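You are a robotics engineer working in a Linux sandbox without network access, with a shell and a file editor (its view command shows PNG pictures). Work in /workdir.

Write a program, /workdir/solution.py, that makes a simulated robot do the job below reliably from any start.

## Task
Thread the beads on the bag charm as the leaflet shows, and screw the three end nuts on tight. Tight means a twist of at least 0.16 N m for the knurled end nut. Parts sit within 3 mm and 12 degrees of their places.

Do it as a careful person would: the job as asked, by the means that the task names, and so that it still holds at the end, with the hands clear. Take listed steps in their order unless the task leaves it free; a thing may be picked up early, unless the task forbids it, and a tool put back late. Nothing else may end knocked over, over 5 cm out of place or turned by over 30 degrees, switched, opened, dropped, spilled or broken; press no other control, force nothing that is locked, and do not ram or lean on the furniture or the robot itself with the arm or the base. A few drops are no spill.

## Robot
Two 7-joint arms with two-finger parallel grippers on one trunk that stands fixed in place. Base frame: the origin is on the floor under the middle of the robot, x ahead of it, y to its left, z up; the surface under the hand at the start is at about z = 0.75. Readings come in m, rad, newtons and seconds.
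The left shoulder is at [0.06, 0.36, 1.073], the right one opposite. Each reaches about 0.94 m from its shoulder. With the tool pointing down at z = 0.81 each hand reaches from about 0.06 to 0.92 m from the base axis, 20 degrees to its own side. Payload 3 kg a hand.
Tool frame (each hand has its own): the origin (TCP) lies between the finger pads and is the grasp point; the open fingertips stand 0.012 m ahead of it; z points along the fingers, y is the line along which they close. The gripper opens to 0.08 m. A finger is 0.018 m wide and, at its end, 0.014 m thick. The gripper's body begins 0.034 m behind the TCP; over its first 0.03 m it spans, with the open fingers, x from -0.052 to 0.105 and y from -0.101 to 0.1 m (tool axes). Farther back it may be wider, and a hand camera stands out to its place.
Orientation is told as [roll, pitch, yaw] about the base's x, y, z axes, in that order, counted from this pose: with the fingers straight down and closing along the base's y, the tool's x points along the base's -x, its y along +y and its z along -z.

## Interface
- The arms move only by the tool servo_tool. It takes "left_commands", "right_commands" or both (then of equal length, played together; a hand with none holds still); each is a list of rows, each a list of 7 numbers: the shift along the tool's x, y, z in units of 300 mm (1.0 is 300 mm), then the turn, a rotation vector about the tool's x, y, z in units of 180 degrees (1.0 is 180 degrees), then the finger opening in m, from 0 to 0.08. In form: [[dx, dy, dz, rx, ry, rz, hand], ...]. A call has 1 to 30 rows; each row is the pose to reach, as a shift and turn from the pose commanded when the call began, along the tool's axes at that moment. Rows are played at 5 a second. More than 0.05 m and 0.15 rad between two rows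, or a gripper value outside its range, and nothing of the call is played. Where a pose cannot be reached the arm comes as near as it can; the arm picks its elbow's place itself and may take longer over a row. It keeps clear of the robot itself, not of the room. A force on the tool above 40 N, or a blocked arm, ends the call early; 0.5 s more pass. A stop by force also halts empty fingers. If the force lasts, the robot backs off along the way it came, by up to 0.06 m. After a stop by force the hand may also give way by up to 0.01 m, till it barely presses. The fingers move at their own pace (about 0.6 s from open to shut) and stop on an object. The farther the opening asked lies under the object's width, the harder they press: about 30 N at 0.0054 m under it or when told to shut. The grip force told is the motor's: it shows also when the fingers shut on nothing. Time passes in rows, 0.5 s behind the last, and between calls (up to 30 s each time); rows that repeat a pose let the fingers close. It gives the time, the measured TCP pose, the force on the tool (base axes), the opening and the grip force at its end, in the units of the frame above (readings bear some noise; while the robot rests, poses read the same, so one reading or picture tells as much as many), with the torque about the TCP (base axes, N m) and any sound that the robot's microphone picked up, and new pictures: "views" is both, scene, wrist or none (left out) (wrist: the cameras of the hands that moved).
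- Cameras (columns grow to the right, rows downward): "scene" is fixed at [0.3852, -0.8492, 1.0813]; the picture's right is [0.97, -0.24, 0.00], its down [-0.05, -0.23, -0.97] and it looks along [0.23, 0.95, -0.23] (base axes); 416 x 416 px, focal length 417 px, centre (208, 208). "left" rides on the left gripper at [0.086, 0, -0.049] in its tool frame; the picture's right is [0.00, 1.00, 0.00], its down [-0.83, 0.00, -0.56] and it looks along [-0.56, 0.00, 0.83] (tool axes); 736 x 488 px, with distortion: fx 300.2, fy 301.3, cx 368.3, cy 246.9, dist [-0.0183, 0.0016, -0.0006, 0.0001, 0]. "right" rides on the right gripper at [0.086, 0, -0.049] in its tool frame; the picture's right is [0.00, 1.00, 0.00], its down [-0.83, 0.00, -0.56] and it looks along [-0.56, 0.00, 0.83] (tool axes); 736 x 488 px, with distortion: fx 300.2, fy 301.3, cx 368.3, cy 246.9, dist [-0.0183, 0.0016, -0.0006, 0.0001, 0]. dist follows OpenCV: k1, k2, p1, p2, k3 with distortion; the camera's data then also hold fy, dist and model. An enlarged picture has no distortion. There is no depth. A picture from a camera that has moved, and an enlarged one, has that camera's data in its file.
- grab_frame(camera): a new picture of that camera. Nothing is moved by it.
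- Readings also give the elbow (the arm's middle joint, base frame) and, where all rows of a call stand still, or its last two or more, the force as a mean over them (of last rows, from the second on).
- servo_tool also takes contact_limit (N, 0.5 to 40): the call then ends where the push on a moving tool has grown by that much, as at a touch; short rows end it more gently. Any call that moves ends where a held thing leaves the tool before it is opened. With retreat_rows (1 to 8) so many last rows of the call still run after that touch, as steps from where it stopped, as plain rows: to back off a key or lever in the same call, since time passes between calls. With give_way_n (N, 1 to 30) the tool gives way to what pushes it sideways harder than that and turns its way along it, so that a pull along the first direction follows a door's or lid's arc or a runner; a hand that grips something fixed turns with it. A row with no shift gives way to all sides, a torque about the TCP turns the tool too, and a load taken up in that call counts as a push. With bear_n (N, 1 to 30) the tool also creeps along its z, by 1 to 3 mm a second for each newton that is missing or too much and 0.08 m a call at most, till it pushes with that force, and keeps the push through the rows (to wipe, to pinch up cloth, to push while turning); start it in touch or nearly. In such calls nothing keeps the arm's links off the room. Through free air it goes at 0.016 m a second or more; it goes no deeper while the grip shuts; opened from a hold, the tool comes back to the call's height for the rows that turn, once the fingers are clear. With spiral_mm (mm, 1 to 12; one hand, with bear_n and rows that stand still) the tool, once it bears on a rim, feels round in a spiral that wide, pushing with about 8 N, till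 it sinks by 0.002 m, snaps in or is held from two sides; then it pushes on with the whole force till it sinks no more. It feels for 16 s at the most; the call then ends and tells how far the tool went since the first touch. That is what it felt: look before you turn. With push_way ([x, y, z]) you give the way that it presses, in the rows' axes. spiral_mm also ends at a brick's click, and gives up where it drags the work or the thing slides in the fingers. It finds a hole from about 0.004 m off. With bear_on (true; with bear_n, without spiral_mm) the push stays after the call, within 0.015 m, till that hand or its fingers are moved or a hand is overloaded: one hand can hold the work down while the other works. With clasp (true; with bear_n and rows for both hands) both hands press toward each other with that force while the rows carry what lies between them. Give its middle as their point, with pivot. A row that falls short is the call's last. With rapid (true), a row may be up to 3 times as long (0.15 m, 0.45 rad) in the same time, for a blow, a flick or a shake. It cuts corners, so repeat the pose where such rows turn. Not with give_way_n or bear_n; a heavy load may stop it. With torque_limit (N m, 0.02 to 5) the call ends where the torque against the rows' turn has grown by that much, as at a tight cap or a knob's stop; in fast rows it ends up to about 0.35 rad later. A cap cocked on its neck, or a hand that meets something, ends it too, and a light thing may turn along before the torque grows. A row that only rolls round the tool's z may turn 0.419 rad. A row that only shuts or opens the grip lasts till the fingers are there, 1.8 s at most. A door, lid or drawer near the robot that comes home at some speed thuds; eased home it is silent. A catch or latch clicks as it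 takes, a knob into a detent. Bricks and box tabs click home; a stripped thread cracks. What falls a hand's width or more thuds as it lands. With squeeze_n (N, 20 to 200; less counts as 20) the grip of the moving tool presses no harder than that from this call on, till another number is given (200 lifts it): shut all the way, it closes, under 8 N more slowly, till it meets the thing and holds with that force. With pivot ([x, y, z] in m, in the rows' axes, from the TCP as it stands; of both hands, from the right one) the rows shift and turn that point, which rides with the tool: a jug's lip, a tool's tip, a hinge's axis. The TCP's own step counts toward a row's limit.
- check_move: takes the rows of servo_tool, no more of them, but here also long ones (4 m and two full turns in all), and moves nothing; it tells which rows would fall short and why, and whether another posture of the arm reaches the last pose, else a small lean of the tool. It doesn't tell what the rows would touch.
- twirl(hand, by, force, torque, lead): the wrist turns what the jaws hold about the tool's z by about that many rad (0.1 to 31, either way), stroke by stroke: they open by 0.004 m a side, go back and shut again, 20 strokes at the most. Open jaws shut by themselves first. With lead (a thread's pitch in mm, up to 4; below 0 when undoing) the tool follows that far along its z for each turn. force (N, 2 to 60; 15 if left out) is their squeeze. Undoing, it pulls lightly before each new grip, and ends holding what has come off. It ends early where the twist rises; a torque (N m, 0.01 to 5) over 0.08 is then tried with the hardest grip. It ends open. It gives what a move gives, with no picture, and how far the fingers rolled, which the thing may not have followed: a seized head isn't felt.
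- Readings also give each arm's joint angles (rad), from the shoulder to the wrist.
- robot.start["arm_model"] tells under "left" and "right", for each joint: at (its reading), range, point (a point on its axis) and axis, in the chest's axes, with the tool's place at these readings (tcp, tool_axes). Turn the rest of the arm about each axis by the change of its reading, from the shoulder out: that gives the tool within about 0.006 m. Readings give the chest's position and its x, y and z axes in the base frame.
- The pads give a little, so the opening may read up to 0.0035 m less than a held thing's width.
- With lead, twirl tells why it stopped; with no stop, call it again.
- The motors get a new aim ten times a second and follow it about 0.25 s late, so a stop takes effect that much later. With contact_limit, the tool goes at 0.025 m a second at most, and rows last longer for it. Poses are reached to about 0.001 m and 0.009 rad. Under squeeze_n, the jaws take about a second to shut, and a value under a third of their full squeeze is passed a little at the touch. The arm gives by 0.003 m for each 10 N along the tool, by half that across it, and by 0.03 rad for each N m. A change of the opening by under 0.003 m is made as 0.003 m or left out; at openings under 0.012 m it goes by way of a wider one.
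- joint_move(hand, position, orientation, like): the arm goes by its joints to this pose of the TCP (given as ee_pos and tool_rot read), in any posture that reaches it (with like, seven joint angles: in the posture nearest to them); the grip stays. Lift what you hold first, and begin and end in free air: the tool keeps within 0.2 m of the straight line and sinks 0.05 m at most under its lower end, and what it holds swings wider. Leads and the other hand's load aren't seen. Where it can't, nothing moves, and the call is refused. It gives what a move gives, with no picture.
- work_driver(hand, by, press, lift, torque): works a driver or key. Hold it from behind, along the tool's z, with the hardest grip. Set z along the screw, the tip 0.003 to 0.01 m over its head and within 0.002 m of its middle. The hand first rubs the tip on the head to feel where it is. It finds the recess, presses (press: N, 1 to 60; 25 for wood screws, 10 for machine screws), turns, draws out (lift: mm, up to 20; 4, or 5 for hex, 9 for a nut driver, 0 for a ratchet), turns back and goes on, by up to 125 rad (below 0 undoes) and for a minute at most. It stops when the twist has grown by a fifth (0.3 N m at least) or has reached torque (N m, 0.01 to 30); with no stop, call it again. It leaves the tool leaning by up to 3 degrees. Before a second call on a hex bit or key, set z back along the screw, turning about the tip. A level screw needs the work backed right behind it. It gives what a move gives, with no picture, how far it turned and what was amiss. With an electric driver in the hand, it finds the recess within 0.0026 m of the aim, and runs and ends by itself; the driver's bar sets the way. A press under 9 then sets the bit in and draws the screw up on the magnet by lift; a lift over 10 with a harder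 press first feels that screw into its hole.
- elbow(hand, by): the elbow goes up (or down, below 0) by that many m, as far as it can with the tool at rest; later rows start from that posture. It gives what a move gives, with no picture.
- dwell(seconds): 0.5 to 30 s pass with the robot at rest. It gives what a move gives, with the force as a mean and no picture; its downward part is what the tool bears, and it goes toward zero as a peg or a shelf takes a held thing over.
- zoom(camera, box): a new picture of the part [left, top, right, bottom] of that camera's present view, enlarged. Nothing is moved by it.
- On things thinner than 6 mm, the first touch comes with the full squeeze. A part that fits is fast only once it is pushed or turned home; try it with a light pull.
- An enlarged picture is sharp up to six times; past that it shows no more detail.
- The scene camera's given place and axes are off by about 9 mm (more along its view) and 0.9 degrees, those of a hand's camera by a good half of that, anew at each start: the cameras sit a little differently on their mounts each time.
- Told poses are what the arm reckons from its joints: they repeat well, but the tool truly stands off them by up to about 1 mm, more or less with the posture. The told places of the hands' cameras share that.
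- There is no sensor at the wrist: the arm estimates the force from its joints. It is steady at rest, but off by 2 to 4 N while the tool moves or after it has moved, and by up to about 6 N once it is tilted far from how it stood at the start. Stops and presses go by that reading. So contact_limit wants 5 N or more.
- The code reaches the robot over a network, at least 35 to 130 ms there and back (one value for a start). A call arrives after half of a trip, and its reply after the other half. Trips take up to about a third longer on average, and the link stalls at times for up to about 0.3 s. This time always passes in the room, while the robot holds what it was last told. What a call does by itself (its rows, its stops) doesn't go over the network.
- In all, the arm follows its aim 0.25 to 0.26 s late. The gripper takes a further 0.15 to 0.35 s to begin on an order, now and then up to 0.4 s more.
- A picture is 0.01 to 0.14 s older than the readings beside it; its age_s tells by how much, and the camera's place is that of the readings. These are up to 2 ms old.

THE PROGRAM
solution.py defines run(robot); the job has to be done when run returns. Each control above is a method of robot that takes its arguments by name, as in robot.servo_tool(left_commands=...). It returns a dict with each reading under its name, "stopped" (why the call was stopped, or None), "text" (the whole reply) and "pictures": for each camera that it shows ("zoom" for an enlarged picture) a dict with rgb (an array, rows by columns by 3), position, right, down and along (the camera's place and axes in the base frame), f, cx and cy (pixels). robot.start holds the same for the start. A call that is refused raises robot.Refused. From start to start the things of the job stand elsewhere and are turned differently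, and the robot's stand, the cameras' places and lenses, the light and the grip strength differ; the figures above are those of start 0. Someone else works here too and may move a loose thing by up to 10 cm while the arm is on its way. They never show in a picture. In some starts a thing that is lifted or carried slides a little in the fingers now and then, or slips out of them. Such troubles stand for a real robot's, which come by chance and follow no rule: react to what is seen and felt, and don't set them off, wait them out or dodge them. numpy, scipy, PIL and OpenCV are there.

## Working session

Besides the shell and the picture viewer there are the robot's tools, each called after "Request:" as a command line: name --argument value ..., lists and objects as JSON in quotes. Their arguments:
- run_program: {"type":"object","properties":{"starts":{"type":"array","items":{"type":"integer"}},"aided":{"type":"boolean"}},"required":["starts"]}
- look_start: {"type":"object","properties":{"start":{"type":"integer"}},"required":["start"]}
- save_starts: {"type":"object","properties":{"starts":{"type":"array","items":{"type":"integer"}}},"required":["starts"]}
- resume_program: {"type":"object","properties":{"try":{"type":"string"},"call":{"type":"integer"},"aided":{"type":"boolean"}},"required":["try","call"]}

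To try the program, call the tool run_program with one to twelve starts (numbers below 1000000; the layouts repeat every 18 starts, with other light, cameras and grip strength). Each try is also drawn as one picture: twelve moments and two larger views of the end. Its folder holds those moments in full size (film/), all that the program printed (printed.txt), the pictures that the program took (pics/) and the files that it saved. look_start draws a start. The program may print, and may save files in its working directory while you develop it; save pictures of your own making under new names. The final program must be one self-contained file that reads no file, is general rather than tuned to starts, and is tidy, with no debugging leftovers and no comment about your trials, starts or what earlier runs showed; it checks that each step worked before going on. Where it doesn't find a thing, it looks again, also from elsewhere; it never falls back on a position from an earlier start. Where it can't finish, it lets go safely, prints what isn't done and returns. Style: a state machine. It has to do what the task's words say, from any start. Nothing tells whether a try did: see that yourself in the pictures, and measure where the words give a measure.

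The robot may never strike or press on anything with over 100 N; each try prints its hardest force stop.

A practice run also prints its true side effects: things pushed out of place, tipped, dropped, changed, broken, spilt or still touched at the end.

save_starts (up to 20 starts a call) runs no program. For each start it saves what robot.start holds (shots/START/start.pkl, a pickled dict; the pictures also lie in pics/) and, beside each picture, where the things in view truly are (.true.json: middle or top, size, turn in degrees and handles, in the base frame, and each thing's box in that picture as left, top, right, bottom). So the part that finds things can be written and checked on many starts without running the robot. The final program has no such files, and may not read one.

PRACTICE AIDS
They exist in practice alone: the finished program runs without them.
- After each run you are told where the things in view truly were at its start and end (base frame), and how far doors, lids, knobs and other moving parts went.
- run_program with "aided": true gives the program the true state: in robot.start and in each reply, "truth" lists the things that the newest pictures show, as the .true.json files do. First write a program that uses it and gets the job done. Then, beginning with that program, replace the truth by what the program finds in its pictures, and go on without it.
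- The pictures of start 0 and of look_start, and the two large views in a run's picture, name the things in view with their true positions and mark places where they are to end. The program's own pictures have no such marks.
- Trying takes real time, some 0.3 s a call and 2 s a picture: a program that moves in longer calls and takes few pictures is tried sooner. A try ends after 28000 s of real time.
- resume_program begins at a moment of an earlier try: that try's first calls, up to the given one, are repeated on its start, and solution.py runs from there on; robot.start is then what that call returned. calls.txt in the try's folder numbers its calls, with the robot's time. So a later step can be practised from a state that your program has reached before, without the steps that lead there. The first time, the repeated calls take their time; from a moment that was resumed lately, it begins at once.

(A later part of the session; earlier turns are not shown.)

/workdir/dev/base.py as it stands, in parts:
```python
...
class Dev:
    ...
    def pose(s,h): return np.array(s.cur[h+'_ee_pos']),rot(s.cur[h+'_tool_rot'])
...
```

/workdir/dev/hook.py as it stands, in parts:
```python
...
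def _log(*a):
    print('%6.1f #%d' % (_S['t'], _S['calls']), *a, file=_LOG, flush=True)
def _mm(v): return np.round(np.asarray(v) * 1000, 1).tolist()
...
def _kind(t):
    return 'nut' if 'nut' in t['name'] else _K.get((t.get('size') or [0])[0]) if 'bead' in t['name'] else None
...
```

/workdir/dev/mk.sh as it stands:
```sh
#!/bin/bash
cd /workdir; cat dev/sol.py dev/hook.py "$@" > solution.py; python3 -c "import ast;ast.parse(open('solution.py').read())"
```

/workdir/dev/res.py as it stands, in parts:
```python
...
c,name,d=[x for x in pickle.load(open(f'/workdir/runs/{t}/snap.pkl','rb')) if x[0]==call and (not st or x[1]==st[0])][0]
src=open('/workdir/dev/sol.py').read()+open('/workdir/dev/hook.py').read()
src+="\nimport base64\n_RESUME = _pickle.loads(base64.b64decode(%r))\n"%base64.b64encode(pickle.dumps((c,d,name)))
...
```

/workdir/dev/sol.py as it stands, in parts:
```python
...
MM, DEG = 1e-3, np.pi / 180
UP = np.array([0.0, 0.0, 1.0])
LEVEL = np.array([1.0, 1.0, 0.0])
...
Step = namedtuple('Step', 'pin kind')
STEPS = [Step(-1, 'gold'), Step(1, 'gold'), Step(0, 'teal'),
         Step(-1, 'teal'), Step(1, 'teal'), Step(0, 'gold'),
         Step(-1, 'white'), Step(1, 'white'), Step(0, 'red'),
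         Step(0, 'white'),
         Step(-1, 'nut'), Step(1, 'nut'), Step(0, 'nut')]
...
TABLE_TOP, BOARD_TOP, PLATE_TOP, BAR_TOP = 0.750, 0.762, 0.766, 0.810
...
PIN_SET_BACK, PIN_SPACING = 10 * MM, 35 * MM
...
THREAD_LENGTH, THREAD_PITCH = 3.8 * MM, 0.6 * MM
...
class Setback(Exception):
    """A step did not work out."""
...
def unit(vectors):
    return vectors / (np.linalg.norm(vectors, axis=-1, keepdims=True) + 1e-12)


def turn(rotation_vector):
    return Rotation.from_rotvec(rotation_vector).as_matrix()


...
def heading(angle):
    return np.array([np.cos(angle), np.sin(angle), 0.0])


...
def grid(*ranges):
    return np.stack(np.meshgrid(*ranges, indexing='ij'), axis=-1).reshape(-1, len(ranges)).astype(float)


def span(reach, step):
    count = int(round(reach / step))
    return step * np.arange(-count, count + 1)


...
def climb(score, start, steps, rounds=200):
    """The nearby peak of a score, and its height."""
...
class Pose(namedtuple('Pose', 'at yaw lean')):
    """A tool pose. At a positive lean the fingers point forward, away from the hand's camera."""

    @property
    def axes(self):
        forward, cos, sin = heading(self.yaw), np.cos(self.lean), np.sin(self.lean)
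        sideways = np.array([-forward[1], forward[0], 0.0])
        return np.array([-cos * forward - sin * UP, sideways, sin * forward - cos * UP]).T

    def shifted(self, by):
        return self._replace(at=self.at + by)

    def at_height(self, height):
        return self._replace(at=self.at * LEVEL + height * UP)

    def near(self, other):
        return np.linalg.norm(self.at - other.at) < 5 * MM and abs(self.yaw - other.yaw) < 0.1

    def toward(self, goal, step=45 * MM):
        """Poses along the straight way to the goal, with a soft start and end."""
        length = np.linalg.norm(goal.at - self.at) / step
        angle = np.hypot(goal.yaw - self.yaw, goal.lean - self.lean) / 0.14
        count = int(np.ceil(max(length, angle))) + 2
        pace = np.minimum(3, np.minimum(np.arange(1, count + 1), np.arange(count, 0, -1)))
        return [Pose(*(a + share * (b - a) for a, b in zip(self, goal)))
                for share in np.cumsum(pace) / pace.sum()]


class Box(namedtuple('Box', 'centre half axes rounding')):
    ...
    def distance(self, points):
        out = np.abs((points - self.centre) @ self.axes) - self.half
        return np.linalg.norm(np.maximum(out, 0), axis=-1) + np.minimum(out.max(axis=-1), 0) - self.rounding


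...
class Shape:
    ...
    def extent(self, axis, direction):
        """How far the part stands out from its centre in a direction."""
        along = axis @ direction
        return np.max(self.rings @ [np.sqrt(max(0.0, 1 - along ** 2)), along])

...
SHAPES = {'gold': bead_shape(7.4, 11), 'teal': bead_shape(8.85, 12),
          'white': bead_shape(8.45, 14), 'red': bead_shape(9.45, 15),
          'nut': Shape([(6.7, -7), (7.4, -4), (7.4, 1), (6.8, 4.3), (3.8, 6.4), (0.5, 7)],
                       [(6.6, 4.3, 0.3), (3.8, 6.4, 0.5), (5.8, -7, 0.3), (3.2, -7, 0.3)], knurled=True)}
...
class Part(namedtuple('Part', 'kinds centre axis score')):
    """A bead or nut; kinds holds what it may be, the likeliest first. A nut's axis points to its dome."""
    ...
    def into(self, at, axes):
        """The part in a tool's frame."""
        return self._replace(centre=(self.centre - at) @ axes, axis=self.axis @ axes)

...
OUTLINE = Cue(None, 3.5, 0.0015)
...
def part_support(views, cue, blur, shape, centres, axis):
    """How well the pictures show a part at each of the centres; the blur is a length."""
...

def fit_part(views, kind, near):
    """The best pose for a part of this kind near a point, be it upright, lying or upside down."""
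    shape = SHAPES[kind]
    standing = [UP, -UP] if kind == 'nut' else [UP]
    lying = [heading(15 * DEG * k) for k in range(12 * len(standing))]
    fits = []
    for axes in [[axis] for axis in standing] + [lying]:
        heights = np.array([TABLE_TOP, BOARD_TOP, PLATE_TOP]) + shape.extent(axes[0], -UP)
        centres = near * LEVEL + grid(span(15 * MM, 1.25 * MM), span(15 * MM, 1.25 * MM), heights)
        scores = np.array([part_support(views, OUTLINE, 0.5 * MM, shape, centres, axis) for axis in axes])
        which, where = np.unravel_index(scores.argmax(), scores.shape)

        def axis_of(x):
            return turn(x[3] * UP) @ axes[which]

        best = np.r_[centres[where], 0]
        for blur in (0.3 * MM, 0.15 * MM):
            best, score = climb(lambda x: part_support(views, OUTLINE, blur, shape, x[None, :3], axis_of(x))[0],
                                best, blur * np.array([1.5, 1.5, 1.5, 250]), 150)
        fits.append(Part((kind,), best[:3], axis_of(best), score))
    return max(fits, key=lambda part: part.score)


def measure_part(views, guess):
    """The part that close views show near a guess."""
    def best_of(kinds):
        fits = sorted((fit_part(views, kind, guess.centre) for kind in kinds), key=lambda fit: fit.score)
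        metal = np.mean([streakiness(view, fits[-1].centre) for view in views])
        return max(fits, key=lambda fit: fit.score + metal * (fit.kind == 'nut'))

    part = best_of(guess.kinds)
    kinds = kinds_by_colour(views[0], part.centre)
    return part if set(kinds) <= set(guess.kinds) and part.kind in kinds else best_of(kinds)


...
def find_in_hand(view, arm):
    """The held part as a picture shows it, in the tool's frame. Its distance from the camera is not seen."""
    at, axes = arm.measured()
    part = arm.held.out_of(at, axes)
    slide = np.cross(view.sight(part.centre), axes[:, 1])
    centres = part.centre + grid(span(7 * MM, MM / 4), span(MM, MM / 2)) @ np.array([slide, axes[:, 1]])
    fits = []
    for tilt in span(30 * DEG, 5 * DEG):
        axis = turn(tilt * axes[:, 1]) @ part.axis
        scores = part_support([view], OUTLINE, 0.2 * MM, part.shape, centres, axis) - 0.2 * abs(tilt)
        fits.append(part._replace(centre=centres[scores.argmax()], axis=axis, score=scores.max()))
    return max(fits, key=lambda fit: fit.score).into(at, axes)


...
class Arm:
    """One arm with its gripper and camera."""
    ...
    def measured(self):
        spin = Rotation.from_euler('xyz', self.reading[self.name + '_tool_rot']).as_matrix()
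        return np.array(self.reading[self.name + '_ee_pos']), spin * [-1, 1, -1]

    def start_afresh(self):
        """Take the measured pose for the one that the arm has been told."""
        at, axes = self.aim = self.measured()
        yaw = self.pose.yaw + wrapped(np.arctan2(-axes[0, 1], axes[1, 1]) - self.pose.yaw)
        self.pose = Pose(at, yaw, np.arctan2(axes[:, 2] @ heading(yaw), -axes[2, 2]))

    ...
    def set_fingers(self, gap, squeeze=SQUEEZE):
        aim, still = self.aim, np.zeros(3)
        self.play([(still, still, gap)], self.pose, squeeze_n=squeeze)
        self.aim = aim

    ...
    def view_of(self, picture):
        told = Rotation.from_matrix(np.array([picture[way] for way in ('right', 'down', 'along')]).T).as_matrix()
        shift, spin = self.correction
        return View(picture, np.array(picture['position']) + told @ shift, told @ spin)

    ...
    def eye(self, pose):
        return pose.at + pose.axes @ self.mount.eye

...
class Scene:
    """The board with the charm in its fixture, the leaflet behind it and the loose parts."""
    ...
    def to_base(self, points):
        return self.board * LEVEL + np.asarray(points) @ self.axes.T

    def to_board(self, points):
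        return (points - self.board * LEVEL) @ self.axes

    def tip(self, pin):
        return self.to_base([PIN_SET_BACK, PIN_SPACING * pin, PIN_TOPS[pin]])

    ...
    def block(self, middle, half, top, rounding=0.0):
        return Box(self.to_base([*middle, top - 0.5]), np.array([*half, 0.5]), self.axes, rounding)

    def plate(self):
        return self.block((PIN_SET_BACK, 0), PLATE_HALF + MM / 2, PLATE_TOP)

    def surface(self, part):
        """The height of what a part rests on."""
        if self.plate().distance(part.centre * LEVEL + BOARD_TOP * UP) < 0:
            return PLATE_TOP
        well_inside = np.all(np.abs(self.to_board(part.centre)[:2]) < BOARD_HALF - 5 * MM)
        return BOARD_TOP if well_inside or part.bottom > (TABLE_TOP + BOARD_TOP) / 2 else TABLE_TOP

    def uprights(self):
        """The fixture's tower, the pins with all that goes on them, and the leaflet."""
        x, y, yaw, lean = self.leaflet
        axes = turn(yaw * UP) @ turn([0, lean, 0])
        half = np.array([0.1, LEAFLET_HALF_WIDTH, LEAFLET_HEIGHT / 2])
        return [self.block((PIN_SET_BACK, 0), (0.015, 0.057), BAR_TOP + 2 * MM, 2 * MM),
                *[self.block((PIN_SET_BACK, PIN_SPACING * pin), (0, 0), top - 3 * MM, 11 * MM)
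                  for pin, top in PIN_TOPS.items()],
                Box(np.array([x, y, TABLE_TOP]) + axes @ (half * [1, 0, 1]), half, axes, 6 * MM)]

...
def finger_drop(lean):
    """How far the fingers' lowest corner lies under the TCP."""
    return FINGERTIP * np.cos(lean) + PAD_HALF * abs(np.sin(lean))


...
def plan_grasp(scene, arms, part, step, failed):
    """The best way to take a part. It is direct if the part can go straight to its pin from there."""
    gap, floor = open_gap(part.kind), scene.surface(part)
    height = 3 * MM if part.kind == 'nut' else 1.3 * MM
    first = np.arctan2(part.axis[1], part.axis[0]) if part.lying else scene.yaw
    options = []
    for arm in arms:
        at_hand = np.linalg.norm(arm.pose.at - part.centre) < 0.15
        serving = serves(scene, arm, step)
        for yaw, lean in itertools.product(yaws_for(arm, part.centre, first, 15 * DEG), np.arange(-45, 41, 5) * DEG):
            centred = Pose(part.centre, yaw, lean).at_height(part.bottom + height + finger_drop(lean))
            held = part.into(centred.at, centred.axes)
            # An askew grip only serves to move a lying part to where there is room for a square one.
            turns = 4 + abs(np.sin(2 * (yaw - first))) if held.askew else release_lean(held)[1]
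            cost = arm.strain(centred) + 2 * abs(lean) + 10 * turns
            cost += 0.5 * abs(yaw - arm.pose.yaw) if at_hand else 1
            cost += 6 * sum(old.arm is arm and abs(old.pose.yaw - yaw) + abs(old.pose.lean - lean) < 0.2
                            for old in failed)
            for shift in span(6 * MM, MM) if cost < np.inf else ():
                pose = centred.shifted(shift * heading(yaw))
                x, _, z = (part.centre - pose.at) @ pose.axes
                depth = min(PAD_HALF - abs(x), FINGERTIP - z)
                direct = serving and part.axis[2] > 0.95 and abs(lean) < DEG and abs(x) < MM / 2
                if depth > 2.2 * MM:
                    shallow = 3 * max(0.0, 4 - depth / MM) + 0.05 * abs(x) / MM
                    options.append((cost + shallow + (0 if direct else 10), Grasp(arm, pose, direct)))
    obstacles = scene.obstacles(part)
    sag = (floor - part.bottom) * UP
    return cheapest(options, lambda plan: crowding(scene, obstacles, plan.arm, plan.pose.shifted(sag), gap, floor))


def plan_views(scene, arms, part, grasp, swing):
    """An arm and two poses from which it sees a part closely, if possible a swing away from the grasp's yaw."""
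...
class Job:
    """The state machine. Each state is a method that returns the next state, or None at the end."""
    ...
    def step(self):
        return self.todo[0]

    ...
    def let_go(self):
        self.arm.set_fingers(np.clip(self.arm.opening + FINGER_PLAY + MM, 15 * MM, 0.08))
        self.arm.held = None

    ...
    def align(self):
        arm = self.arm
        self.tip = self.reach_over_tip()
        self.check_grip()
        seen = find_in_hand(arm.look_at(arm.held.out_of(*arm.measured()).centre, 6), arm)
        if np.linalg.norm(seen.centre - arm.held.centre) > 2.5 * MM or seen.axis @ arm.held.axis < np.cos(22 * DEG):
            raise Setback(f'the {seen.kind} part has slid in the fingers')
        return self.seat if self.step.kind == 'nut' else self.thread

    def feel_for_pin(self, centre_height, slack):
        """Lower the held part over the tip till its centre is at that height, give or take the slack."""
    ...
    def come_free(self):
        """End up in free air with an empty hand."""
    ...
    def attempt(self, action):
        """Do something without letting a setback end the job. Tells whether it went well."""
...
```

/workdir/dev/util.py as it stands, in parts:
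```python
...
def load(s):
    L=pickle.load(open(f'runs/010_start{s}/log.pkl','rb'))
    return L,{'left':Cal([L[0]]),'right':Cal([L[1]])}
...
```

View /workdir/dev/v1.png

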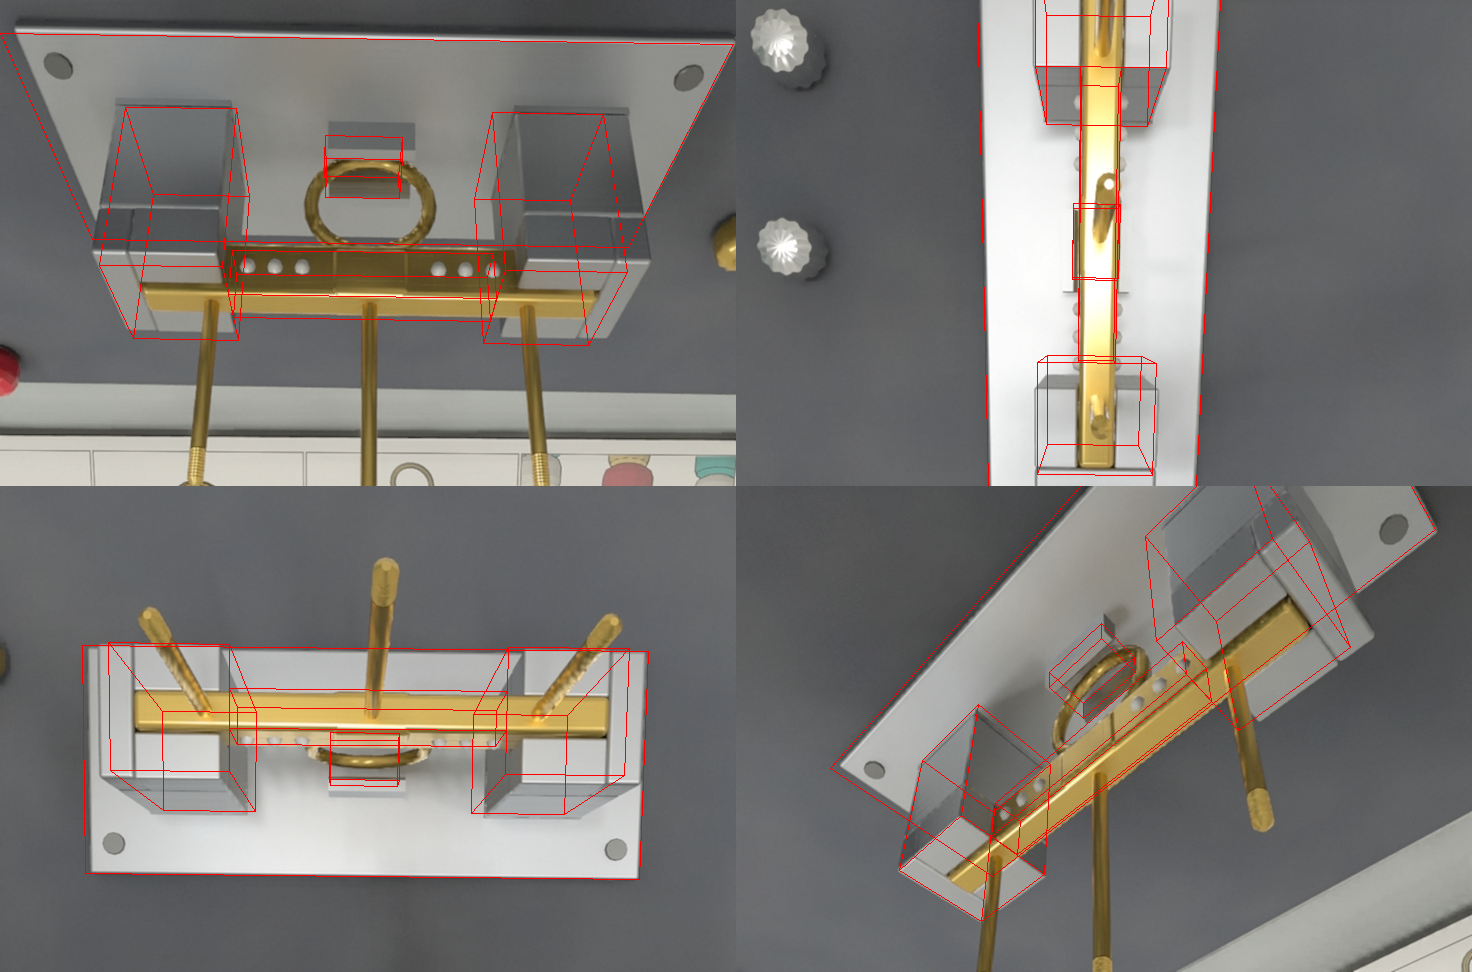

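```bash
cd /workdir && grep -n "lying" dev/sol.py && python3 - <<'EOF'
s=open('dev/sol.py').read()
def rep(a,b):
    global s
    assert s.count(a)==1,a
    s=s.replace(a,b)
i=s.index('def fit_part('); j=s.index('def measure_part(')
s=s[:i]+'''def fit_pose(views, kind, centres, axes, tilting=False):
    """The best pose of a part near one of the centres and axes. The axis may swing round the vertical, or tilt too."""
    shape = SHAPES[kind]
    scores = np.array([part_support(views, OUTLINE, 0.5 * MM, shape, centres, axis) for axis in axes])
    which, where = np.unravel_index(scores.argmax(), scores.shape)

    def axis_of(x):
        return turn(x[3] * UP) @ unit(axes[which] + x[4:].sum() * UP)

    best = np.r_[centres[where], 0, [0] * tilting]
    for blur in (0.3 * MM, 0.15 * MM):
        best, score = climb(lambda x: part_support(views, OUTLINE, blur, shape, x[None, :3], axis_of(x))[0],
                            best, blur * np.array([1.5, 1.5, 1.5, 250, 400])[:len(best)], 150 + 100 * tilting)
    return Part((kind,), best[:3], axis_of(best), score)


def fit_part(views, kind, near):
    """The best pose for a part of this kind near a point, be it upright, upside down, lying or tilted."""
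    ends = [UP, -UP] if kind == 'nut' else [UP]
    fits = []
    for axes in [[end] for end in ends] + [[heading(15 * DEG * k) for k in range(12 * len(ends))]]:
        heights = np.array([TABLE_TOP, BOARD_TOP, PLATE_TOP]) + SHAPES[kind].extent(axes[0], -UP)
        centres = near * LEVEL + grid(span(15 * MM, 1.25 * MM), span(15 * MM, 1.25 * MM), heights)
        fits.append(fit_pose(views, kind, centres, axes))
    best = max(fits, key=lambda part: part.score)
    if best.score > 0.9:
        return best
    axes = [np.sin(tilt * DEG) * heading(30 * DEG * k) + np.cos(tilt * DEG) * end
            for end in ends for tilt in (22, 42, 65) for k in range(12)]
    tilted = fit_pose(views, kind, best.centre + grid(*[span(3 * MM, MM)] * 3), axes, tilting=True)
    return max(best, tilted._replace(score=tilted.score - 0.15), key=lambda part: part.score)


'''+s[j:]
rep('''    @property
    def lying(self):
        return abs(self.axis[2]) < 0.7

''','''    @property
    def standing(self):
        return abs(self.axis[2]) > 0.99

''')
rep("first = np.arctan2(part.axis[1], part.axis[0]) if part.lying else scene.yaw","first = scene.yaw if part.standing else np.arctan2(part.axis[1], part.axis[0])")
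rep("part.axis[2] > 0.95 and","part.axis[2] > 0.99 and")
rep('''        """The height of what a part rests on."""
        if self.plate().distance(part.centre * LEVEL + BOARD_TOP * UP) < 0:
            return PLATE_TOP
''','''        """The height of what a part rests on. Near an edge, the part's own height tells."""
        inside = -self.plate().distance(part.centre * LEVEL + TABLE_TOP * UP)
        if inside > (0 if part.bottom > (BOARD_TOP + PLATE_TOP) / 2 else 5 * MM):
            return PLATE_TOP
''')
rep('''        """The fixture's tower, the pins with all that goes on them, and the leaflet."""''','''        """The bar with its ring, the fixture's posts, the pins with all that goes on them, and the leaflet."""''')
rep('''        return [self.block((PIN_SET_BACK, 0), (0.015, 0.057), BAR_TOP + 2 * MM, 2 * MM),
''','''        return [self.block((PIN_SET_BACK, 0), (8 * MM, 31 * MM), BAR_TOP, 2 * MM),
                *[self.block((PIN_SET_BACK, 44 * MM * side), (13 * MM, 13 * MM), BAR_TOP, 2 * MM) for side in (-1, 1)],
''')
rep('''    centres = part.centre + grid(span(7 * MM, MM / 4), span(MM, MM / 2)) @ np.array([slide, axes[:, 1]])
''','''    shifts = grid(span(7 * MM, MM / 4), span(MM, MM / 2))
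    centres = part.centre + shifts @ np.array([slide, axes[:, 1]])
''')
rep('''        scores = part_support([view], OUTLINE, 0.2 * MM, part.shape, centres, axis) - 0.2 * abs(tilt)
''','''        scores = part_support([view], OUTLINE, 0.2 * MM, part.shape, centres, axis)
        scores -= 0.2 * abs(tilt) + 0.025 * np.abs(shifts[:, 0]) / MM
''')
rep('''        if np.linalg.norm(seen.centre - arm.held.centre) > 2.5 * MM or seen.axis @ arm.held.axis < np.cos(22 * DEG):
            raise''','''        slid = np.linalg.norm(seen.centre - arm.held.centre) > 2.5 * MM or seen.axis @ arm.held.axis < np.cos(22 * DEG)
        # Where new grasps keep looking wrong, the picture may deceive, and feeling for the pin decides.
        if slid and self.setbacks < 4:
            raise''')
open('dev/sol.py','w').write(s)
EOF
cd dev && cat > t_113.py <<'EOF'
from t_onpin import *
import json,time
d='/workdir/runs/026_start113'
snap=pickle.load(open('/workdir/runs/033_start113/snap.pkl','rb'))[12][2]
calls=[int(l.split()[0]) for l in open(d+'/calls.txt') if l.split()[-1]=='zoom']
fs=dict(zip(calls,sorted(glob.glob(d+'/pics/*_zoom.png'),key=lambda f:int(f.split('/')[-1].split('_')[0]))))
import types
for arm in snap['arms']:
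  for pair in ((215,217),(233,235)):
    vs=[]
    for c in pair:
        j=json.load(open(fs[c][:-4]+'.json')); j['rgb']=cv2.imread(fs[c])[...,::-1]
        vs.append(Arm.view_of(types.SimpleNamespace(correction=arm['correction']),j))
    t=time.time(); p=measure_part(vs,Part(('gold',),np.array([0.731,0.034,0.771]),UP,1)); print(arm['name'],p,p.bottom,time.time()-t)
EOF
python3 t_113.py
```

```text
228:    def lying(self):
440:    """The best pose for a part of this kind near a point, be it upright, lying or upside down."""
443:    lying = [heading(15 * DEG * k) for k in range(12 * len(standing))]
445:    for axes in [[axis] for axis in standing] + [lying]:
886:    first = np.arctan2(part.axis[1], part.axis[0]) if part.lying else scene.yaw
894:            # An askew grip only serves to move a lying part to where there is room for a square one.
955:        # A part that is left lying is taken again with the hand leaning the other way.
left Part(kinds=('gold',), centre=array([0.72908276, 0.03133107, 0.77075673]), axis=array([0., 0., 1.]), score=np.float64(1.1891742116956945)) 0.7652567236423035 0.6228067874908447
left Part(kinds=('gold',), centre=array([0.72961375, 0.03097732, 0.76877819]), axis=array([0., 0., 1.]), score=np.float64(1.1496551346837403)) 0.7632781863128291 0.6508848667144775
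right Part(kinds=('gold',), centre=array([0.73114164, 0.0320554 , 0.78574782]), axis=array([0., 0., 1.]), score=np.float64(1.1709256383560334)) 0.7802478124941449 0.6750435829162598
right Part(kinds=('gold',), centre=array([0.73115141, 0.03176521, 0.78564147]), axis=array([0., 0., 1.]), score=np.float64(1.1795887312211857)) 0.7801414643494587 0.7361729145050049
```

```bash
cd /workdir/dev && cat > t_map.py <<'EOF'
"""python3 t_map.py MODULE kind pose: where round the fixture a part can be seen and taken"""
import sys,pickle,importlib,types,numpy as np
from multiprocessing import Pool
S=importlib.import_module(sys.argv[1]); MM=1e-3
snap=pickle.load(open('/workdir/runs/033_start113/snap.pkl','rb'))[12][2]
arms=[]
for e in snap['arms']:
    a=object.__new__(S.Arm); a.name,a.side,a.shoulder=e['name'],e['side'],e['shoulder']; a.pose=S.Pose(np.array([0.4,0.36*a.side,1.04]),0.,0.)
    a.mount=types.SimpleNamespace(eye=e['mount'][2]); arms.append(a)
sc=S.Scene(*snap['scene'][:2])
def test(a):
    x,y,kind,ax=a; sh=S.SHAPES[kind]; ax=np.array(ax,float)
    c=sc.to_base([x*MM,y*MM,0]); top=S.PLATE_TOP if -20<=x<=40 and abs(y)<=75 else S.BOARD_TOP
    r=sh.radius/MM-0.5
    if np.hypot(max(abs(x-10)-13,0),max(abs(abs(y)-44)-13,0))<r or np.hypot(max(abs(x-10)-9,0),max(abs(y)-10,0))<r: return '#'
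    if top==S.BOARD_TOP and np.hypot(max(abs(x-10)-30,0),max(abs(y)-75,0))<r-1.5: return '/'
    p=S.Part((kind,),c+(top+sh.extent(ax,-S.UP))*S.UP,ax,1.0); sc.parts=[p]
    g=S.plan_grasp(sc,arms,p,S.Step(0,kind),[])
    v=S.plan_views(sc,arms,p,g,0)
    return ('.' if not g.pose is None and not p.into(g.pose.at,g.pose.axes).askew else 'a') if g and v else 'v' if g else 'g' if v else 'X'
if __name__=='__main__':
    kind=sys.argv[2]; ax=eval(sys.argv[3])
    if len(sys.argv)>4: print(test((*eval(sys.argv[4]),kind,ax))); sys.exit()
    xs=range(-32,53,6); ys=range(-96,1,8)
    with Pool(2) as P: R=P.map(test,[(x,y,kind,ax) for x in xs for y in ys])
    for i,x in enumerate(xs): print('%4d'%x,' '.join(R[i*len(ys):(i+1)*len(ys)]))
EOF
export OMP_NUM_THREADS=1; time python3 t_map.py sol_026 gold "(0,0,1)" "(-20,-17)"; python3 t_map.py sol gold "(0,0,1)" "(-20,-17)"; time python3 t_map.py sol gold "(0,0,1)"
```

```text
.
.
 -32 . . . . . . . . . . . . .
 -26 . . . . . . . . . . . . .
 -20 . . / . . . . . . . . . .
 -14 . . / . . . g g g g g g .
  -8 . . / . v # # # # X g g X
  -2 . . / . X # # # # X # # #
   4 . . / . X # # # # X # # #
  10 . . / g X # # # # X # # #
  16 . . / . X # # # # X # # #
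  22 . . / . X # # # # X # # #
  28 . . / . X # # # # X X X X
  34 . . / . g g g g X X g g g
  40 . . / . g g g g X X X X X
  46 . . . g g g X g X X X X X
  52 . . . X X X X X X X X X X
real	0m2.020s
user	0m1.987s
sys	0m0.032s

real	1m18.115s
user	2m30.346s
sys	0m0.068s
```

```bash
cd /workdir && python3 - <<'EOF'
s=open('dev/sol.py').read()
def rep(a,b):
    global s
    assert s.count(a)==1,a
    s=s.replace(a,b)
rep('''        """The height of what a part rests on. Near an edge, the part's own height tells."""
        inside = -self.plate().distance(part.centre * LEVEL + TABLE_TOP * UP)
        if inside > (0 if part.bottom > (BOARD_TOP + PLATE_TOP) / 2 else 5 * MM):
            return PLATE_TOP
''','''        """The height of what a part rests on, wholly or in part."""
        if self.plate().distance(part.centre * LEVEL + BOARD_TOP * UP) < 3 * MM:
            return PLATE_TOP
''')
rep('''    height = 3 * MM if part.kind == 'nut' else 1.3 * MM
''','''    bottom = max(part.bottom, floor - MM)
    height = 3 * MM if part.kind == 'nut' else 1.3 * MM
''')
rep("at_height(part.bottom + height + finger_drop(lean))","at_height(bottom + height + finger_drop(lean))")
rep("    sag = (floor - part.bottom) * UP\n","    sag = (floor - bottom) * UP\n")
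open('dev/sol.py','w').write(s)
EOF
cat > dev/x_drop2.py <<'EOF'

# practice only: the program itself opens the fingers on the way, to exercise the recovery
def _prepare(job):
    rng = np.random.default_rng(int(abs(job.arms[0].mount.eye[0]) * 1e7 + job.arms[0].mount.focal * 1000) + _SEED)
    D = dict(rows=None, step=None, n=0, spot=None)
    play = Arm.play
    def p(s, rows, goal, **kw):
        if s.held is None or _S.get('state') != 'align' or kw: return play(s, rows, goal, **kw)
        if D['step'] != len(job.todo): D.update(step=len(job.todo), rows=int(rng.integers(8, 27)))
        if D['rows'] is None: return play(s, rows, goal, **kw)
        if D['rows'] >= len(rows): D['rows'] -= len(rows); return play(s, rows, goal, **kw)
        k, D['rows'] = D['rows'], None; kind = s.held.kind
        rows = rows[:k] + [(a, b, s.opening + 4 * MM) for a, b, _ in (rows[k:] + rows[-1:] * 3)[:3]]
        play(s, rows, goal); s.start_afresh(); s.set_fingers(0.0)
        _log('   DROP', kind, job.step.pin, 'at', _mm(job.scene.to_board(s.measured()[0])))
        raise Setback('practice drop')
    Arm.play = p
    def seat(s):
        s.feel_for_pin(s.tip[2] + THREAD_LENGTH - 3 * MM, 7.2 * MM); s.let_go(); s.come_free(); return s.advance
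    Job.seat = seat
    Job.tighten = lambda s: s.advance
    def give_up(s):
        global STEPS
        loose = [(_kind(t), _mm(s.scene.to_board(np.array(t['centre']))), t.get('tilt')) for t in _S['truth'] if _kind(t) == s.step.kind]
        _log('   LOST', tuple(s.step), loose); s.attempt(s.come_free)
        k = len(STEPS) - len(s.todo); STEPS = STEPS[:k] + STEPS[k + 1:]
        return s.advance
    Job.give_up = give_up
    Job.MOST_SEARCHES = 4
_SEED = 0
EOF
dev/mk.sh dev/x_drop2.py
```

```text
(no output)
```

Request:
run_program --starts '[200,201,202,203,204,205]' --aided true

```text
start 200: the program ran to its end; ended at 1570 s after 987 calls; force stops 8, the hardest at 69 N; side effects: charm bar tipped; picture: runs/035_start200/film.png
truly, at the start (base frame, m): barrel bead middle [0.713, 0.312, 0.767], turned 108.0 degrees; barrel bead middle [0.794, -0.129, 0.756], turned 90.0 degrees; barrel bead middle [0.608, 0.371, 0.769], turned -173.0 degrees; barrel bead middle [0.542, -0.151, 0.768], turned -167.0 degrees; barrel bead middle [0.795, 0.272, 0.755], turned 142.0 degrees; barrel bead middle [0.737, -0.052, 0.769], turned -147.0 degrees; barrel bead middle [0.748, 0.337, 0.769], turned 9.0 degrees; barrel bead middle [0.642, -0.135, 0.767], turned -78.0 degrees; barrel bead middle [0.661, 0.228, 0.768], turned 107.0 degrees; barrel bead middle [0.533, -0.092, 0.769], turned -170.0 degrees; knurled end nut middle [0.57, 0.261, 0.769], turned 61.0 degrees; knurled end nut middle [0.561, 0.071, 0.769], turned 6.0 degrees; knurled end nut middle [0.592, 0.01, 0.769], turned 167.0 degrees; charm bar middle [0.66, 0.1, 0.817], turned -90.0 degrees; charm work board middle [0.65, 0.1, 0.779], turned -90.0 degrees; pink t-shirt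 middle [0.625, -0.438, 0.776], its own corners (two of the hem, then the upper outer ends) [[0.57, -0.461, 0.756], [0.596, -0.414, 0.752], [0.634, -0.471, 0.751], [0.624, -0.292, 0.757]], the middle of its top edge [0.665, -0.4, 0.752], 20% lying open
truly, at the end (base frame, m): barrel bead middle [0.481, -0.004, 0.759], turned 98.0 degrees; barrel bead middle [0.497, -0.036, 0.763], turned -100.0 degrees; barrel bead middle [0.445, 0.201, 0.758], turned 90.0 degrees; barrel bead middle [0.524, -0.061, 0.771], turned 133.0 degrees; barrel bead middle [0.511, -0.067, 0.766], turned 31.0 degrees; barrel bead middle [0.509, -0.029, 0.766], turned 103.0 degrees; barrel bead middle [0.536, -0.054, 0.772], turned -58.0 degrees; barrel bead middle [0.636, 0.077, 0.77], turned -60.0 degrees; barrel bead middle [0.609, 0.143, 0.77], turned -158.0 degrees; barrel bead middle [0.492, 0.001, 0.761], turned 117.0 degrees; knurled end nut middle [0.518, 0.014, 0.769], turned 80.0 degrees; knurled end nut middle [0.548, -0.048, 0.776], turned 122.0 degrees; knurled end nut middle [0.696, 0.226, 0.769], turned -23.0 degrees; pink t-shirt middle [0.625, -0.438, 0.776], its own corners (two of the hem, then the upper outer ends) [[0.57, -0.461, 0.756], [0.596, -0.414, 0.752], [0.634, -0.471, 0.751], [0.624, -0.292, 0.757]], the middle of its top edge [0.665, -0.4, 0.752], 20% lying open; charm bar middle [0.498, -0.035, 0.764], turned -64.0 degrees; shipping label middle [0.655, -0.66, 0.825], turned -90.0 degrees
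he right arm falls short of its aim
Setback: the right arm falls short of its aim
Setback: the right arm falls short of its aim
Setback: the right arm falls short of its aim
Setback: the right arm falls short of its aim
Setback: practice drop
Setback: the nut part is not on the right pin
Setback: practice drop
Setback: the left arm was stopped: stopped in row 10 (left hand): the force on the tool passed its limit at 50 N (the readings are from after the stop); the commanded pose is now the measured one
Setback: the left arm was stopped: stopped in row 2 (left hand): the force on the tool passed its limit at 69 N (the readings are from after the stop); the commanded pose is now the measured one
Setback: the left arm was stopped: stopped in row 2 (left hand): the force on the tool passed its limit at 48 N (the readings are from after the stop); the commanded pose is now the measured one
Setback: the left arm was stopped: stopped in row 5 (left hand): the force on the tool passed its limit at 43 N (the readings are from after the stop); the commanded pose is now the measured one
Setback: the left arm was stopped: stopped in row 5 (left hand): the force on the tool passed its limit at 44 N (the readings are from after the stop); the commanded pose is now the measured one
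Setback: the left arm was stopped: stopped in row 5 (left hand): the force on the tool passed its limit at 46 N (the readings are from after the stop); the commanded pose is now the measured one
Setback: the left arm was stopped: stopped in row 5 (left hand): the force on the tool passed its limit at 47 N (the readings are from after the stop); the commanded pose is now the measured one
Setback: the left arm was stopped: stopped in row 5 (left hand): the force on the tool passed its limit at 47 N (the readings are from after the stop); the commanded pose is now the measured one
Setback: the left arm was stopped: stopped in row 3 (left hand): the held thing left the tool; the commanded pose is now the measured one
Setback: the right arm falls short of its aim
Setback: the right arm falls short of its aim
Setback: the tip of the middle pin is not seen
Setback: practice drop
Setback: the tip of the middle pin is not seen
Setback: the tip of the middle pin is not seen
Setback: the tip of the middle pin is not seen
Setback: the tip of the middle pin is not seen
Setback: the tip of the middle pin is not seen
No nut part that can be taken was found.
All beads are threaded and the end nuts are tight.

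start 201: the program ran to its end; ended at 1470 s after 924 calls; force stops 0; side effects: charm bar tipped; picture: runs/035_start201/film.png
truly, at the start (base frame, m): barrel bead middle [0.672, 0.19, 0.767], turned 117.0 degrees; barrel bead middle [0.678, -0.197, 0.768], turned 95.0 degrees; barrel bead middle [0.752, 0.251, 0.769], turned 154.0 degrees; barrel bead middle [0.592, -0.257, 0.768], turned 15.0 degrees; barrel bead middle [0.797, 0.143, 0.757], turned 86.0 degrees; barrel bead middle [0.756, -0.219, 0.769], turned -123.0 degrees; barrel bead middle [0.635, 0.257, 0.769], turned 61.0 degrees; barrel bead middle [0.691, -0.273, 0.767], turned 41.0 degrees; barrel bead middle [0.669, 0.143, 0.768], turned -148.0 degrees; barrel bead middle [0.496, -0.103, 0.757], turned 90.0 degrees; knurled end nut middle [0.568, 0.112, 0.769], turned 12.0 degrees; knurled end nut middle [0.58, 0.0, 0.769], turned -90.0 degrees; knurled end nut middle [0.579, -0.116, 0.769], turned -42.0 degrees; charm bar middle [0.66, 0.0, 0.817], turned -90.0 degrees; charm work board middle [0.65, 0.0, 0.779], turned -90.0 degrees; pink t-shirt middle [0.625, -0.538, 0.776], its own corners (two of the hem, then the upper outer ends) [[0.57, -0.561, 0.756], [0.596, -0.514, 0.752], [0.634, -0.571, 0.751], [0.624, -0.392, 0.757]], the middle of its top edge [0.665, -0.5, 0.752], 20% lying open
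truly, at the end (base frame, m): barrel bead middle [0.583, -0.086, 0.769], turned 155.0 degrees; barrel bead middle [0.577, -0.098, 0.77], turned 154.0 degrees; barrel bead middle [0.591, -0.148, 0.77], turned -31.0 degrees; barrel bead middle [0.645, -0.169, 0.77], turned 59.0 degrees; barrel bead middle [0.606, -0.118, 0.769], turned -29.0 degrees; barrel bead middle [0.601, -0.13, 0.771], turned 153.0 degrees; barrel bead middle [0.567, -0.132, 0.77], turned 114.0 degrees; barrel bead middle [0.637, -0.135, 0.769], turned 159.0 degrees; barrel bead middle [0.612, -0.103, 0.77], turned -26.0 degrees; barrel bead middle [0.607, -0.2, 0.769], turned 150.0 degrees; knurled end nut middle [0.621, 0.174, 0.769], turned 21.0 degrees; knurled end nut middle [0.57, 0.051, 0.769], turned 132.0 degrees; knurled end nut middle [0.607, -0.152, 0.769], turned -29.0 degrees; pink t-shirt middle [0.625, -0.538, 0.776], its own corners (two of the hem, then the upper outer ends) [[0.57, -0.561, 0.756], [0.596, -0.514, 0.752], [0.634, -0.571, 0.751], [0.624, -0.392, 0.757]], the middle of its top edge [0.665, -0.5, 0.752], 20% lying open; charm bar middle [0.614, -0.099, 0.769], turned -25.0 degrees
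Setback: practice drop
Setback: practice drop
Setback: the teal part is not on the left pin
Setback: practice drop
Setback: practice drop
Setback: the left arm was stopped: stopped in row 5 (left hand): the held thing left the tool; the commanded pose is now the measured one
Setback: the tip of the right pin is not seen
Setback: the tip of the right pin is not seen
Setback: the tip of the right pin is not seen
Setback: the tip of the right pin is not seen
Setback: the tip of the right pin is not seen
Setback: the tip of the right pin is not seen
Setback: the left arm was stopped: stopped in row 14 (left hand): the held thing left the tool; the commanded pose is now the measured one
Setback: the nut part has slipped out
No nut part that can be taken was found.
Setback: the tip of the left pin is not seen
Setback: practice drop
Setback: the tip of the left pin is not seen
Setback: the tip of the left pin is not seen
Setback: the tip of the left pin is not seen
Setback: the tip of the left pin is not seen
Setback: the tip of the left pin is not seen
No nut part that can be taken was found.
Setback: the tip of the middle pin is not seen
Setback: practice drop
Setback: the tip of the middle pin is not seen
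Setback: the tip of the middle pin is not seen
Setback: the tip of the middle pin is not seen
No nut part that can be taken was found.
All beads are threaded and the end nuts are tight.

start 202: the program ran to its end; ended at 1560 s after 969 calls; force stops 0; side effects: charm bar tipped; picture: runs/035_start202/film.png
truly, at the start (base frame, m): barrel bead middle [0.739, 0.141, 0.767], turned -161.0 degrees; barrel bead middle [0.849, -0.177, 0.758], turned -97.0 degrees; barrel bead middle [0.605, 0.158, 0.769], turned 51.0 degrees; barrel bead middle [0.655, -0.07, 0.768], turned -90.0 degrees; barrel bead middle [0.814, 0.251, 0.767], turned -149.0 degrees; barrel bead middle [0.73, -0.121, 0.769], turned 149.0 degrees; barrel bead middle [0.655, 0.075, 0.769], turned 55.0 degrees; barrel bead middle [0.698, -0.203, 0.767], turned 16.0 degrees; barrel bead middle [0.695, 0.232, 0.768], turned 28.0 degrees; barrel bead middle [0.56, -0.138, 0.757], turned -76.0 degrees; knurled end nut middle [0.642, 0.115, 0.769], turned 158.0 degrees; knurled end nut middle [0.635, 0.019, 0.769], turned 26.0 degrees; knurled end nut middle [0.628, -0.028, 0.769], turned -141.0 degrees; charm bar middle [0.71, 0.05, 0.817], turned -90.0 degrees; charm work board middle [0.7, 0.05, 0.779], turned -90.0 degrees
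truly, at the end (base frame, m): barrel bead middle [0.701, -0.008, 0.815], turned 23.0 degrees; barrel bead middle [0.654, -0.042, 0.771], turned 23.0 degrees; barrel bead middle [0.714, -0.036, 0.81], turned 25.0 degrees; barrel bead middle [0.676, -0.022, 0.792], turned -155.0 degrees; barrel bead middle [0.687, 0.039, 0.77], turned -172.0 degrees; barrel bead middle [0.692, 0.066, 0.772], turned 154.0 degrees; barrel bead middle [0.661, -0.056, 0.77], turned 24.0 degrees; barrel bead middle [0.648, -0.031, 0.772], turned 51.0 degrees; barrel bead middle [0.707, -0.022, 0.811], turned 26.0 degrees; barrel bead middle [0.682, -0.035, 0.791], turned 51.0 degrees; knurled end nut middle [0.621, 0.099, 0.769], turned 155.0 degrees; knurled end nut middle [0.554, -0.082, 0.757], turned 131.0 degrees; knurled end nut middle [0.747, 0.174, 0.769], turned -129.0 degrees; pink t-shirt middle [0.675, -0.488, 0.776], its own corners (two of the hem, then the upper outer ends) [[0.62, -0.511, 0.756], [0.646, -0.464, 0.752], [0.684, -0.521, 0.751], [0.674, -0.342, 0.757]], the middle of its top edge [0.715, -0.449, 0.752], 20% lying open
Setback: practice drop
Setback: practice drop
Setback: practice drop
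No gold part that can be taken was found.
Setback: practice drop
Setback: practice drop
Setback: the red part is not on the middle pin
No red part that can be taken was found.
Setback: practice drop
Setback: the tip of the right pin is not seen
Setback: the left arm falls short of its aim
Setback: the tip of the right pin is not seen
No nut part that can be taken was found.
Setback: the tip of the left pin is not seen
Setback: practice drop
Setback: the tip of the left pin is not seen
Setback: the tip of the left pin is not seen
Setback: the tip of the left pin is not seen
Setback: the tip of the left pin is not seen
Setback: the tip of the left pin is not seen
No nut part that can be taken was found.
Setback: practice drop
Setback: the tip of the middle pin is not seen
Setback: the tip of the middle pin is not seen
Setback: the tip of the middle pin is not seen
No nut part that can be taken was found.
All beads are threaded and the end nuts are tight.

start 203: the program ran to its end; ended at 1870 s after 1159 calls; force stops 0; side effects: charm bar tipped; picture: runs/035_start203/film.png
truly, at the start (base frame, m): barrel bead middle [0.814, 0.138, 0.767], turned 2.0 degrees; barrel bead middle [0.78, -0.094, 0.768], turned -104.0 degrees; barrel bead middle [0.651, 0.308, 0.769], turned -64.0 degrees; barrel bead middle [0.672, -0.197, 0.768], turned -1.0 degrees; barrel bead middle [0.77, 0.242, 0.767], turned 136.0 degrees; barrel bead middle [0.782, -0.138, 0.769], turned -83.0 degrees; barrel bead middle [0.721, 0.319, 0.769], turned -66.0 degrees; barrel bead middle [0.714, -0.213, 0.767], turned -41.0 degrees; barrel bead middle [0.893, 0.152, 0.756], turned -93.0 degrees; barrel bead middle [0.635, -0.075, 0.769], turned -47.0 degrees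; knurled end nut middle [0.679, 0.178, 0.769], turned -40.0 degrees; knurled end nut middle [0.68, 0.05, 0.769], turned -90.0 degrees; knurled end nut middle [0.666, -0.124, 0.769], turned -168.0 degrees; charm bar middle [0.76, 0.05, 0.817], turned -90.0 degrees; charm work board middle [0.75, 0.05, 0.779], turned -90.0 degrees
truly, at the end (base frame, m): barrel bead middle [0.864, 0.08, 0.769], turned 127.0 degrees; barrel bead middle [0.672, 0.071, 0.775], turned -76.0 degrees; barrel bead middle [0.665, 0.099, 0.77], turned -164.0 degrees; barrel bead middle [0.637, 0.07, 0.775], turned 169.0 degrees; barrel bead middle [0.708, 0.074, 0.774], turned -152.0 degrees; barrel bead middle [0.668, 0.084, 0.773], turned -153.0 degrees; barrel bead middle [0.702, 0.094, 0.771], turned -165.0 degrees; barrel bead middle [0.639, 0.059, 0.778], turned 118.0 degrees; barrel bead middle [0.684, 0.059, 0.768], turned 42.0 degrees; barrel bead middle [0.633, 0.082, 0.773], turned -157.0 degrees; knurled end nut middle [0.774, 0.2, 0.769], turned -38.0 degrees; knurled end nut middle [0.665, 0.048, 0.769], turned -59.0 degrees; knurled end nut middle [0.63, 0.095, 0.771], turned -138.0 degrees; pink t-shirt middle [0.725, -0.488, 0.776], its own corners (two of the hem, then the upper outer ends) [[0.67, -0.511, 0.756], [0.696, -0.464, 0.752], [0.734, -0.521, 0.751], [0.724, -0.342, 0.757]], the middle of its top edge [0.765, -0.449, 0.752], 20% lying open
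Setback: practice drop
Setback: the gold part is not on the right pin
Setback: practice drop
Setback: the teal part is not on the middle pin
Setback: practice drop
No teal part that can be taken was found.
Setback: practice drop
No gold part that can be taken was found.
Setback: practice drop
Setback: practice drop
Setback: the white part is not on the left pin
Setback: practice drop
Setback: practice drop
Setback: practice drop
Setback: the left arm was stopped: stopped in row 10 (left hand): the held thing left the tool; the commanded pose is now the measured one
Setback: the tip of the left pin is not seen
Setback: the tip of the left pin is not seen
Setback: the tip of the left pin is not seen
Setback: the tip of the left pin is not seen
Setback: the tip of the left pin is not seen
Setback: the tip of the left pin is not seen
No nut part that can be taken was found.
Setback: the fingers came down on something
Setback: the tip of the middle pin is not seen
Setback: practice drop
Setback: the tip of the middle pin is not seen
Setback: the tip of the middle pin is not seen
No nut part that can be taken was found.
All beads are threaded and the end nuts are tight.

start 204: the program ran to its end; ended at 1113 s after 686 calls; force stops 0; side effects: none; picture: runs/035_start204/film.png
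truly, at the start (base frame, m): barrel bead middle [0.641, 0.145, 0.767], turned -176.0 degrees; barrel bead middle [0.743, -0.185, 0.768], turned -52.0 degrees; barrel bead middle [0.63, 0.295, 0.758], turned 177.0 degrees; barrel bead middle [0.605, -0.12, 0.768], turned -90.0 degrees; barrel bead middle [0.742, 0.192, 0.767], turned -135.0 degrees; barrel bead middle [0.645, -0.224, 0.769], turned 165.0 degrees; barrel bead middle [0.484, 0.151, 0.757], turned -19.0 degrees; barrel bead middle [0.585, -0.22, 0.767], turned -34.0 degrees; barrel bead middle [0.796, 0.141, 0.756], turned -90.0 degrees; barrel bead middle [0.541, -0.187, 0.769], turned -157.0 degrees; knurled end nut middle [0.599, 0.085, 0.769], turned -15.0 degrees; knurled end nut middle [0.58, 0.0, 0.769], turned -90.0 degrees; knurled end nut middle [0.556, -0.14, 0.769], turned -60.0 degrees; charm bar middle [0.66, 0.0, 0.817], turned -90.0 degrees; charm work board middle [0.65, 0.0, 0.779], turned -90.0 degrees; pink t-shirt middle [0.625, -0.538, 0.776], its own corners (two of the hem, then the upper outer ends) [[0.57, -0.561, 0.756], [0.596, -0.514, 0.752], [0.634, -0.571, 0.751], [0.624, -0.392, 0.757]], the middle of its top edge [0.665, -0.5, 0.752], 20% lying open
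truly, at the end (base frame, m): barrel bead middle [0.66, 0.001, 0.827], turned 154.0 degrees; barrel bead middle [0.661, -0.035, 0.827], turned -63.0 degrees; barrel bead middle [0.661, 0.0, 0.855], turned -168.0 degrees; barrel bead middle [0.661, 0.0, 0.816], turned -68.0 degrees; barrel bead middle [0.66, 0.036, 0.815], turned -144.0 degrees; barrel bead middle [0.66, 0.0, 0.84], turned -66.0 degrees; barrel bead middle [0.66, 0.035, 0.84], turned -51.0 degrees; barrel bead middle [0.66, -0.036, 0.815], turned -26.0 degrees; barrel bead middle [0.66, 0.034, 0.827], turned -149.0 degrees; barrel bead middle [0.66, -0.035, 0.84], turned -155.0 degrees; knurled end nut middle [0.66, 0.0, 0.873], turned -111.0 degrees; knurled end nut middle [0.66, 0.035, 0.858], turned -117.0 degrees; knurled end nut middle [0.66, -0.035, 0.858], turned 11.0 degrees; pink t-shirt middle [0.625, -0.538, 0.776], its own corners (two of the hem, then the upper outer ends) [[0.57, -0.561, 0.756], [0.596, -0.514, 0.752], [0.634, -0.571, 0.751], [0.624, -0.392, 0.757]], the middle of its top edge [0.665, -0.5, 0.752], 20% lying open
Setback: practice drop
Setback: practice drop
Setback: the fingers did not close on the gold part
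Setback: practice drop
Setback: practice drop
Setback: practice drop
Setback: the nut part is not on the right pin
Setback: practice drop
Setback: practice drop
All beads are threaded and the end nuts are tight.

start 205: the program ran to its end; ended at 1040 s after 659 calls; force stops 0; side effects: none; picture: runs/035_start205/film.png
truly, at the start (base frame, m): barrel bead middle [0.741, 0.251, 0.767], turned 121.0 degrees; barrel bead middle [0.854, 0.002, 0.768], turned 94.0 degrees; barrel bead middle [0.606, 0.331, 0.757], turned -89.0 degrees; barrel bead middle [0.761, -0.112, 0.768], turned 133.0 degrees; barrel bead middle [0.751, 0.347, 0.767], turned -24.0 degrees; barrel bead middle [0.837, -0.037, 0.769], turned 80.0 degrees; barrel bead middle [0.703, 0.448, 0.757], turned 171.0 degrees; barrel bead middle [0.864, -0.085, 0.767], turned -82.0 degrees; barrel bead middle [0.889, 0.358, 0.756], turned -91.0 degrees; barrel bead middle [0.622, -0.053, 0.769], turned 81.0 degrees; knurled end nut middle [0.656, 0.271, 0.769], turned 38.0 degrees; knurled end nut middle [0.645, 0.145, 0.769], turned 122.0 degrees; knurled end nut middle [0.663, 0.078, 0.769], turned -137.0 degrees; charm bar middle [0.76, 0.15, 0.817], turned -90.0 degrees; charm work board middle [0.75, 0.15, 0.779], turned -90.0 degrees
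truly, at the end (base frame, m): barrel bead middle [0.759, 0.185, 0.815], turned 173.0 degrees; barrel bead middle [0.76, 0.15, 0.816], turned 170.0 degrees; barrel bead middle [0.76, 0.115, 0.84], turned -130.0 degrees; barrel bead middle [0.761, 0.115, 0.827], turned 152.0 degrees; barrel bead middle [0.748, 0.171, 0.77], turned -43.0 degrees; barrel bead middle [0.737, 0.13, 0.772], turned 75.0 degrees; barrel bead middle [0.759, 0.185, 0.84], turned 119.0 degrees; barrel bead middle [0.76, 0.114, 0.815], turned -82.0 degrees; barrel bead middle [0.759, 0.185, 0.827], turned -135.0 degrees; barrel bead middle [0.76, 0.15, 0.829], turned 126.0 degrees; knurled end nut middle [0.76, 0.185, 0.858], turned 18.0 degrees; knurled end nut middle [0.76, 0.15, 0.873], turned 108.0 degrees; knurled end nut middle [0.76, 0.115, 0.858], turned -171.0 degrees; pink t-shirt middle [0.725, -0.388, 0.776], its own corners (two of the hem, then the upper outer ends) [[0.67, -0.411, 0.756], [0.695, -0.364, 0.752], [0.734, -0.422, 0.751], [0.723, -0.242, 0.757]], the middle of its top edge [0.764, -0.35, 0.752], 20% lying open
Setback: practice drop
Setback: the gold part is not on the left pin
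Setback: practice drop
No gold part that can be taken was found.
Setback: practice drop
Setback: practice drop
Setback: practice drop
Setback: the red part is not on the middle pin
No red part that can be taken was found.
Setback: practice drop
Setback: practice drop
All beads are threaded and the end nuts are tight.
```

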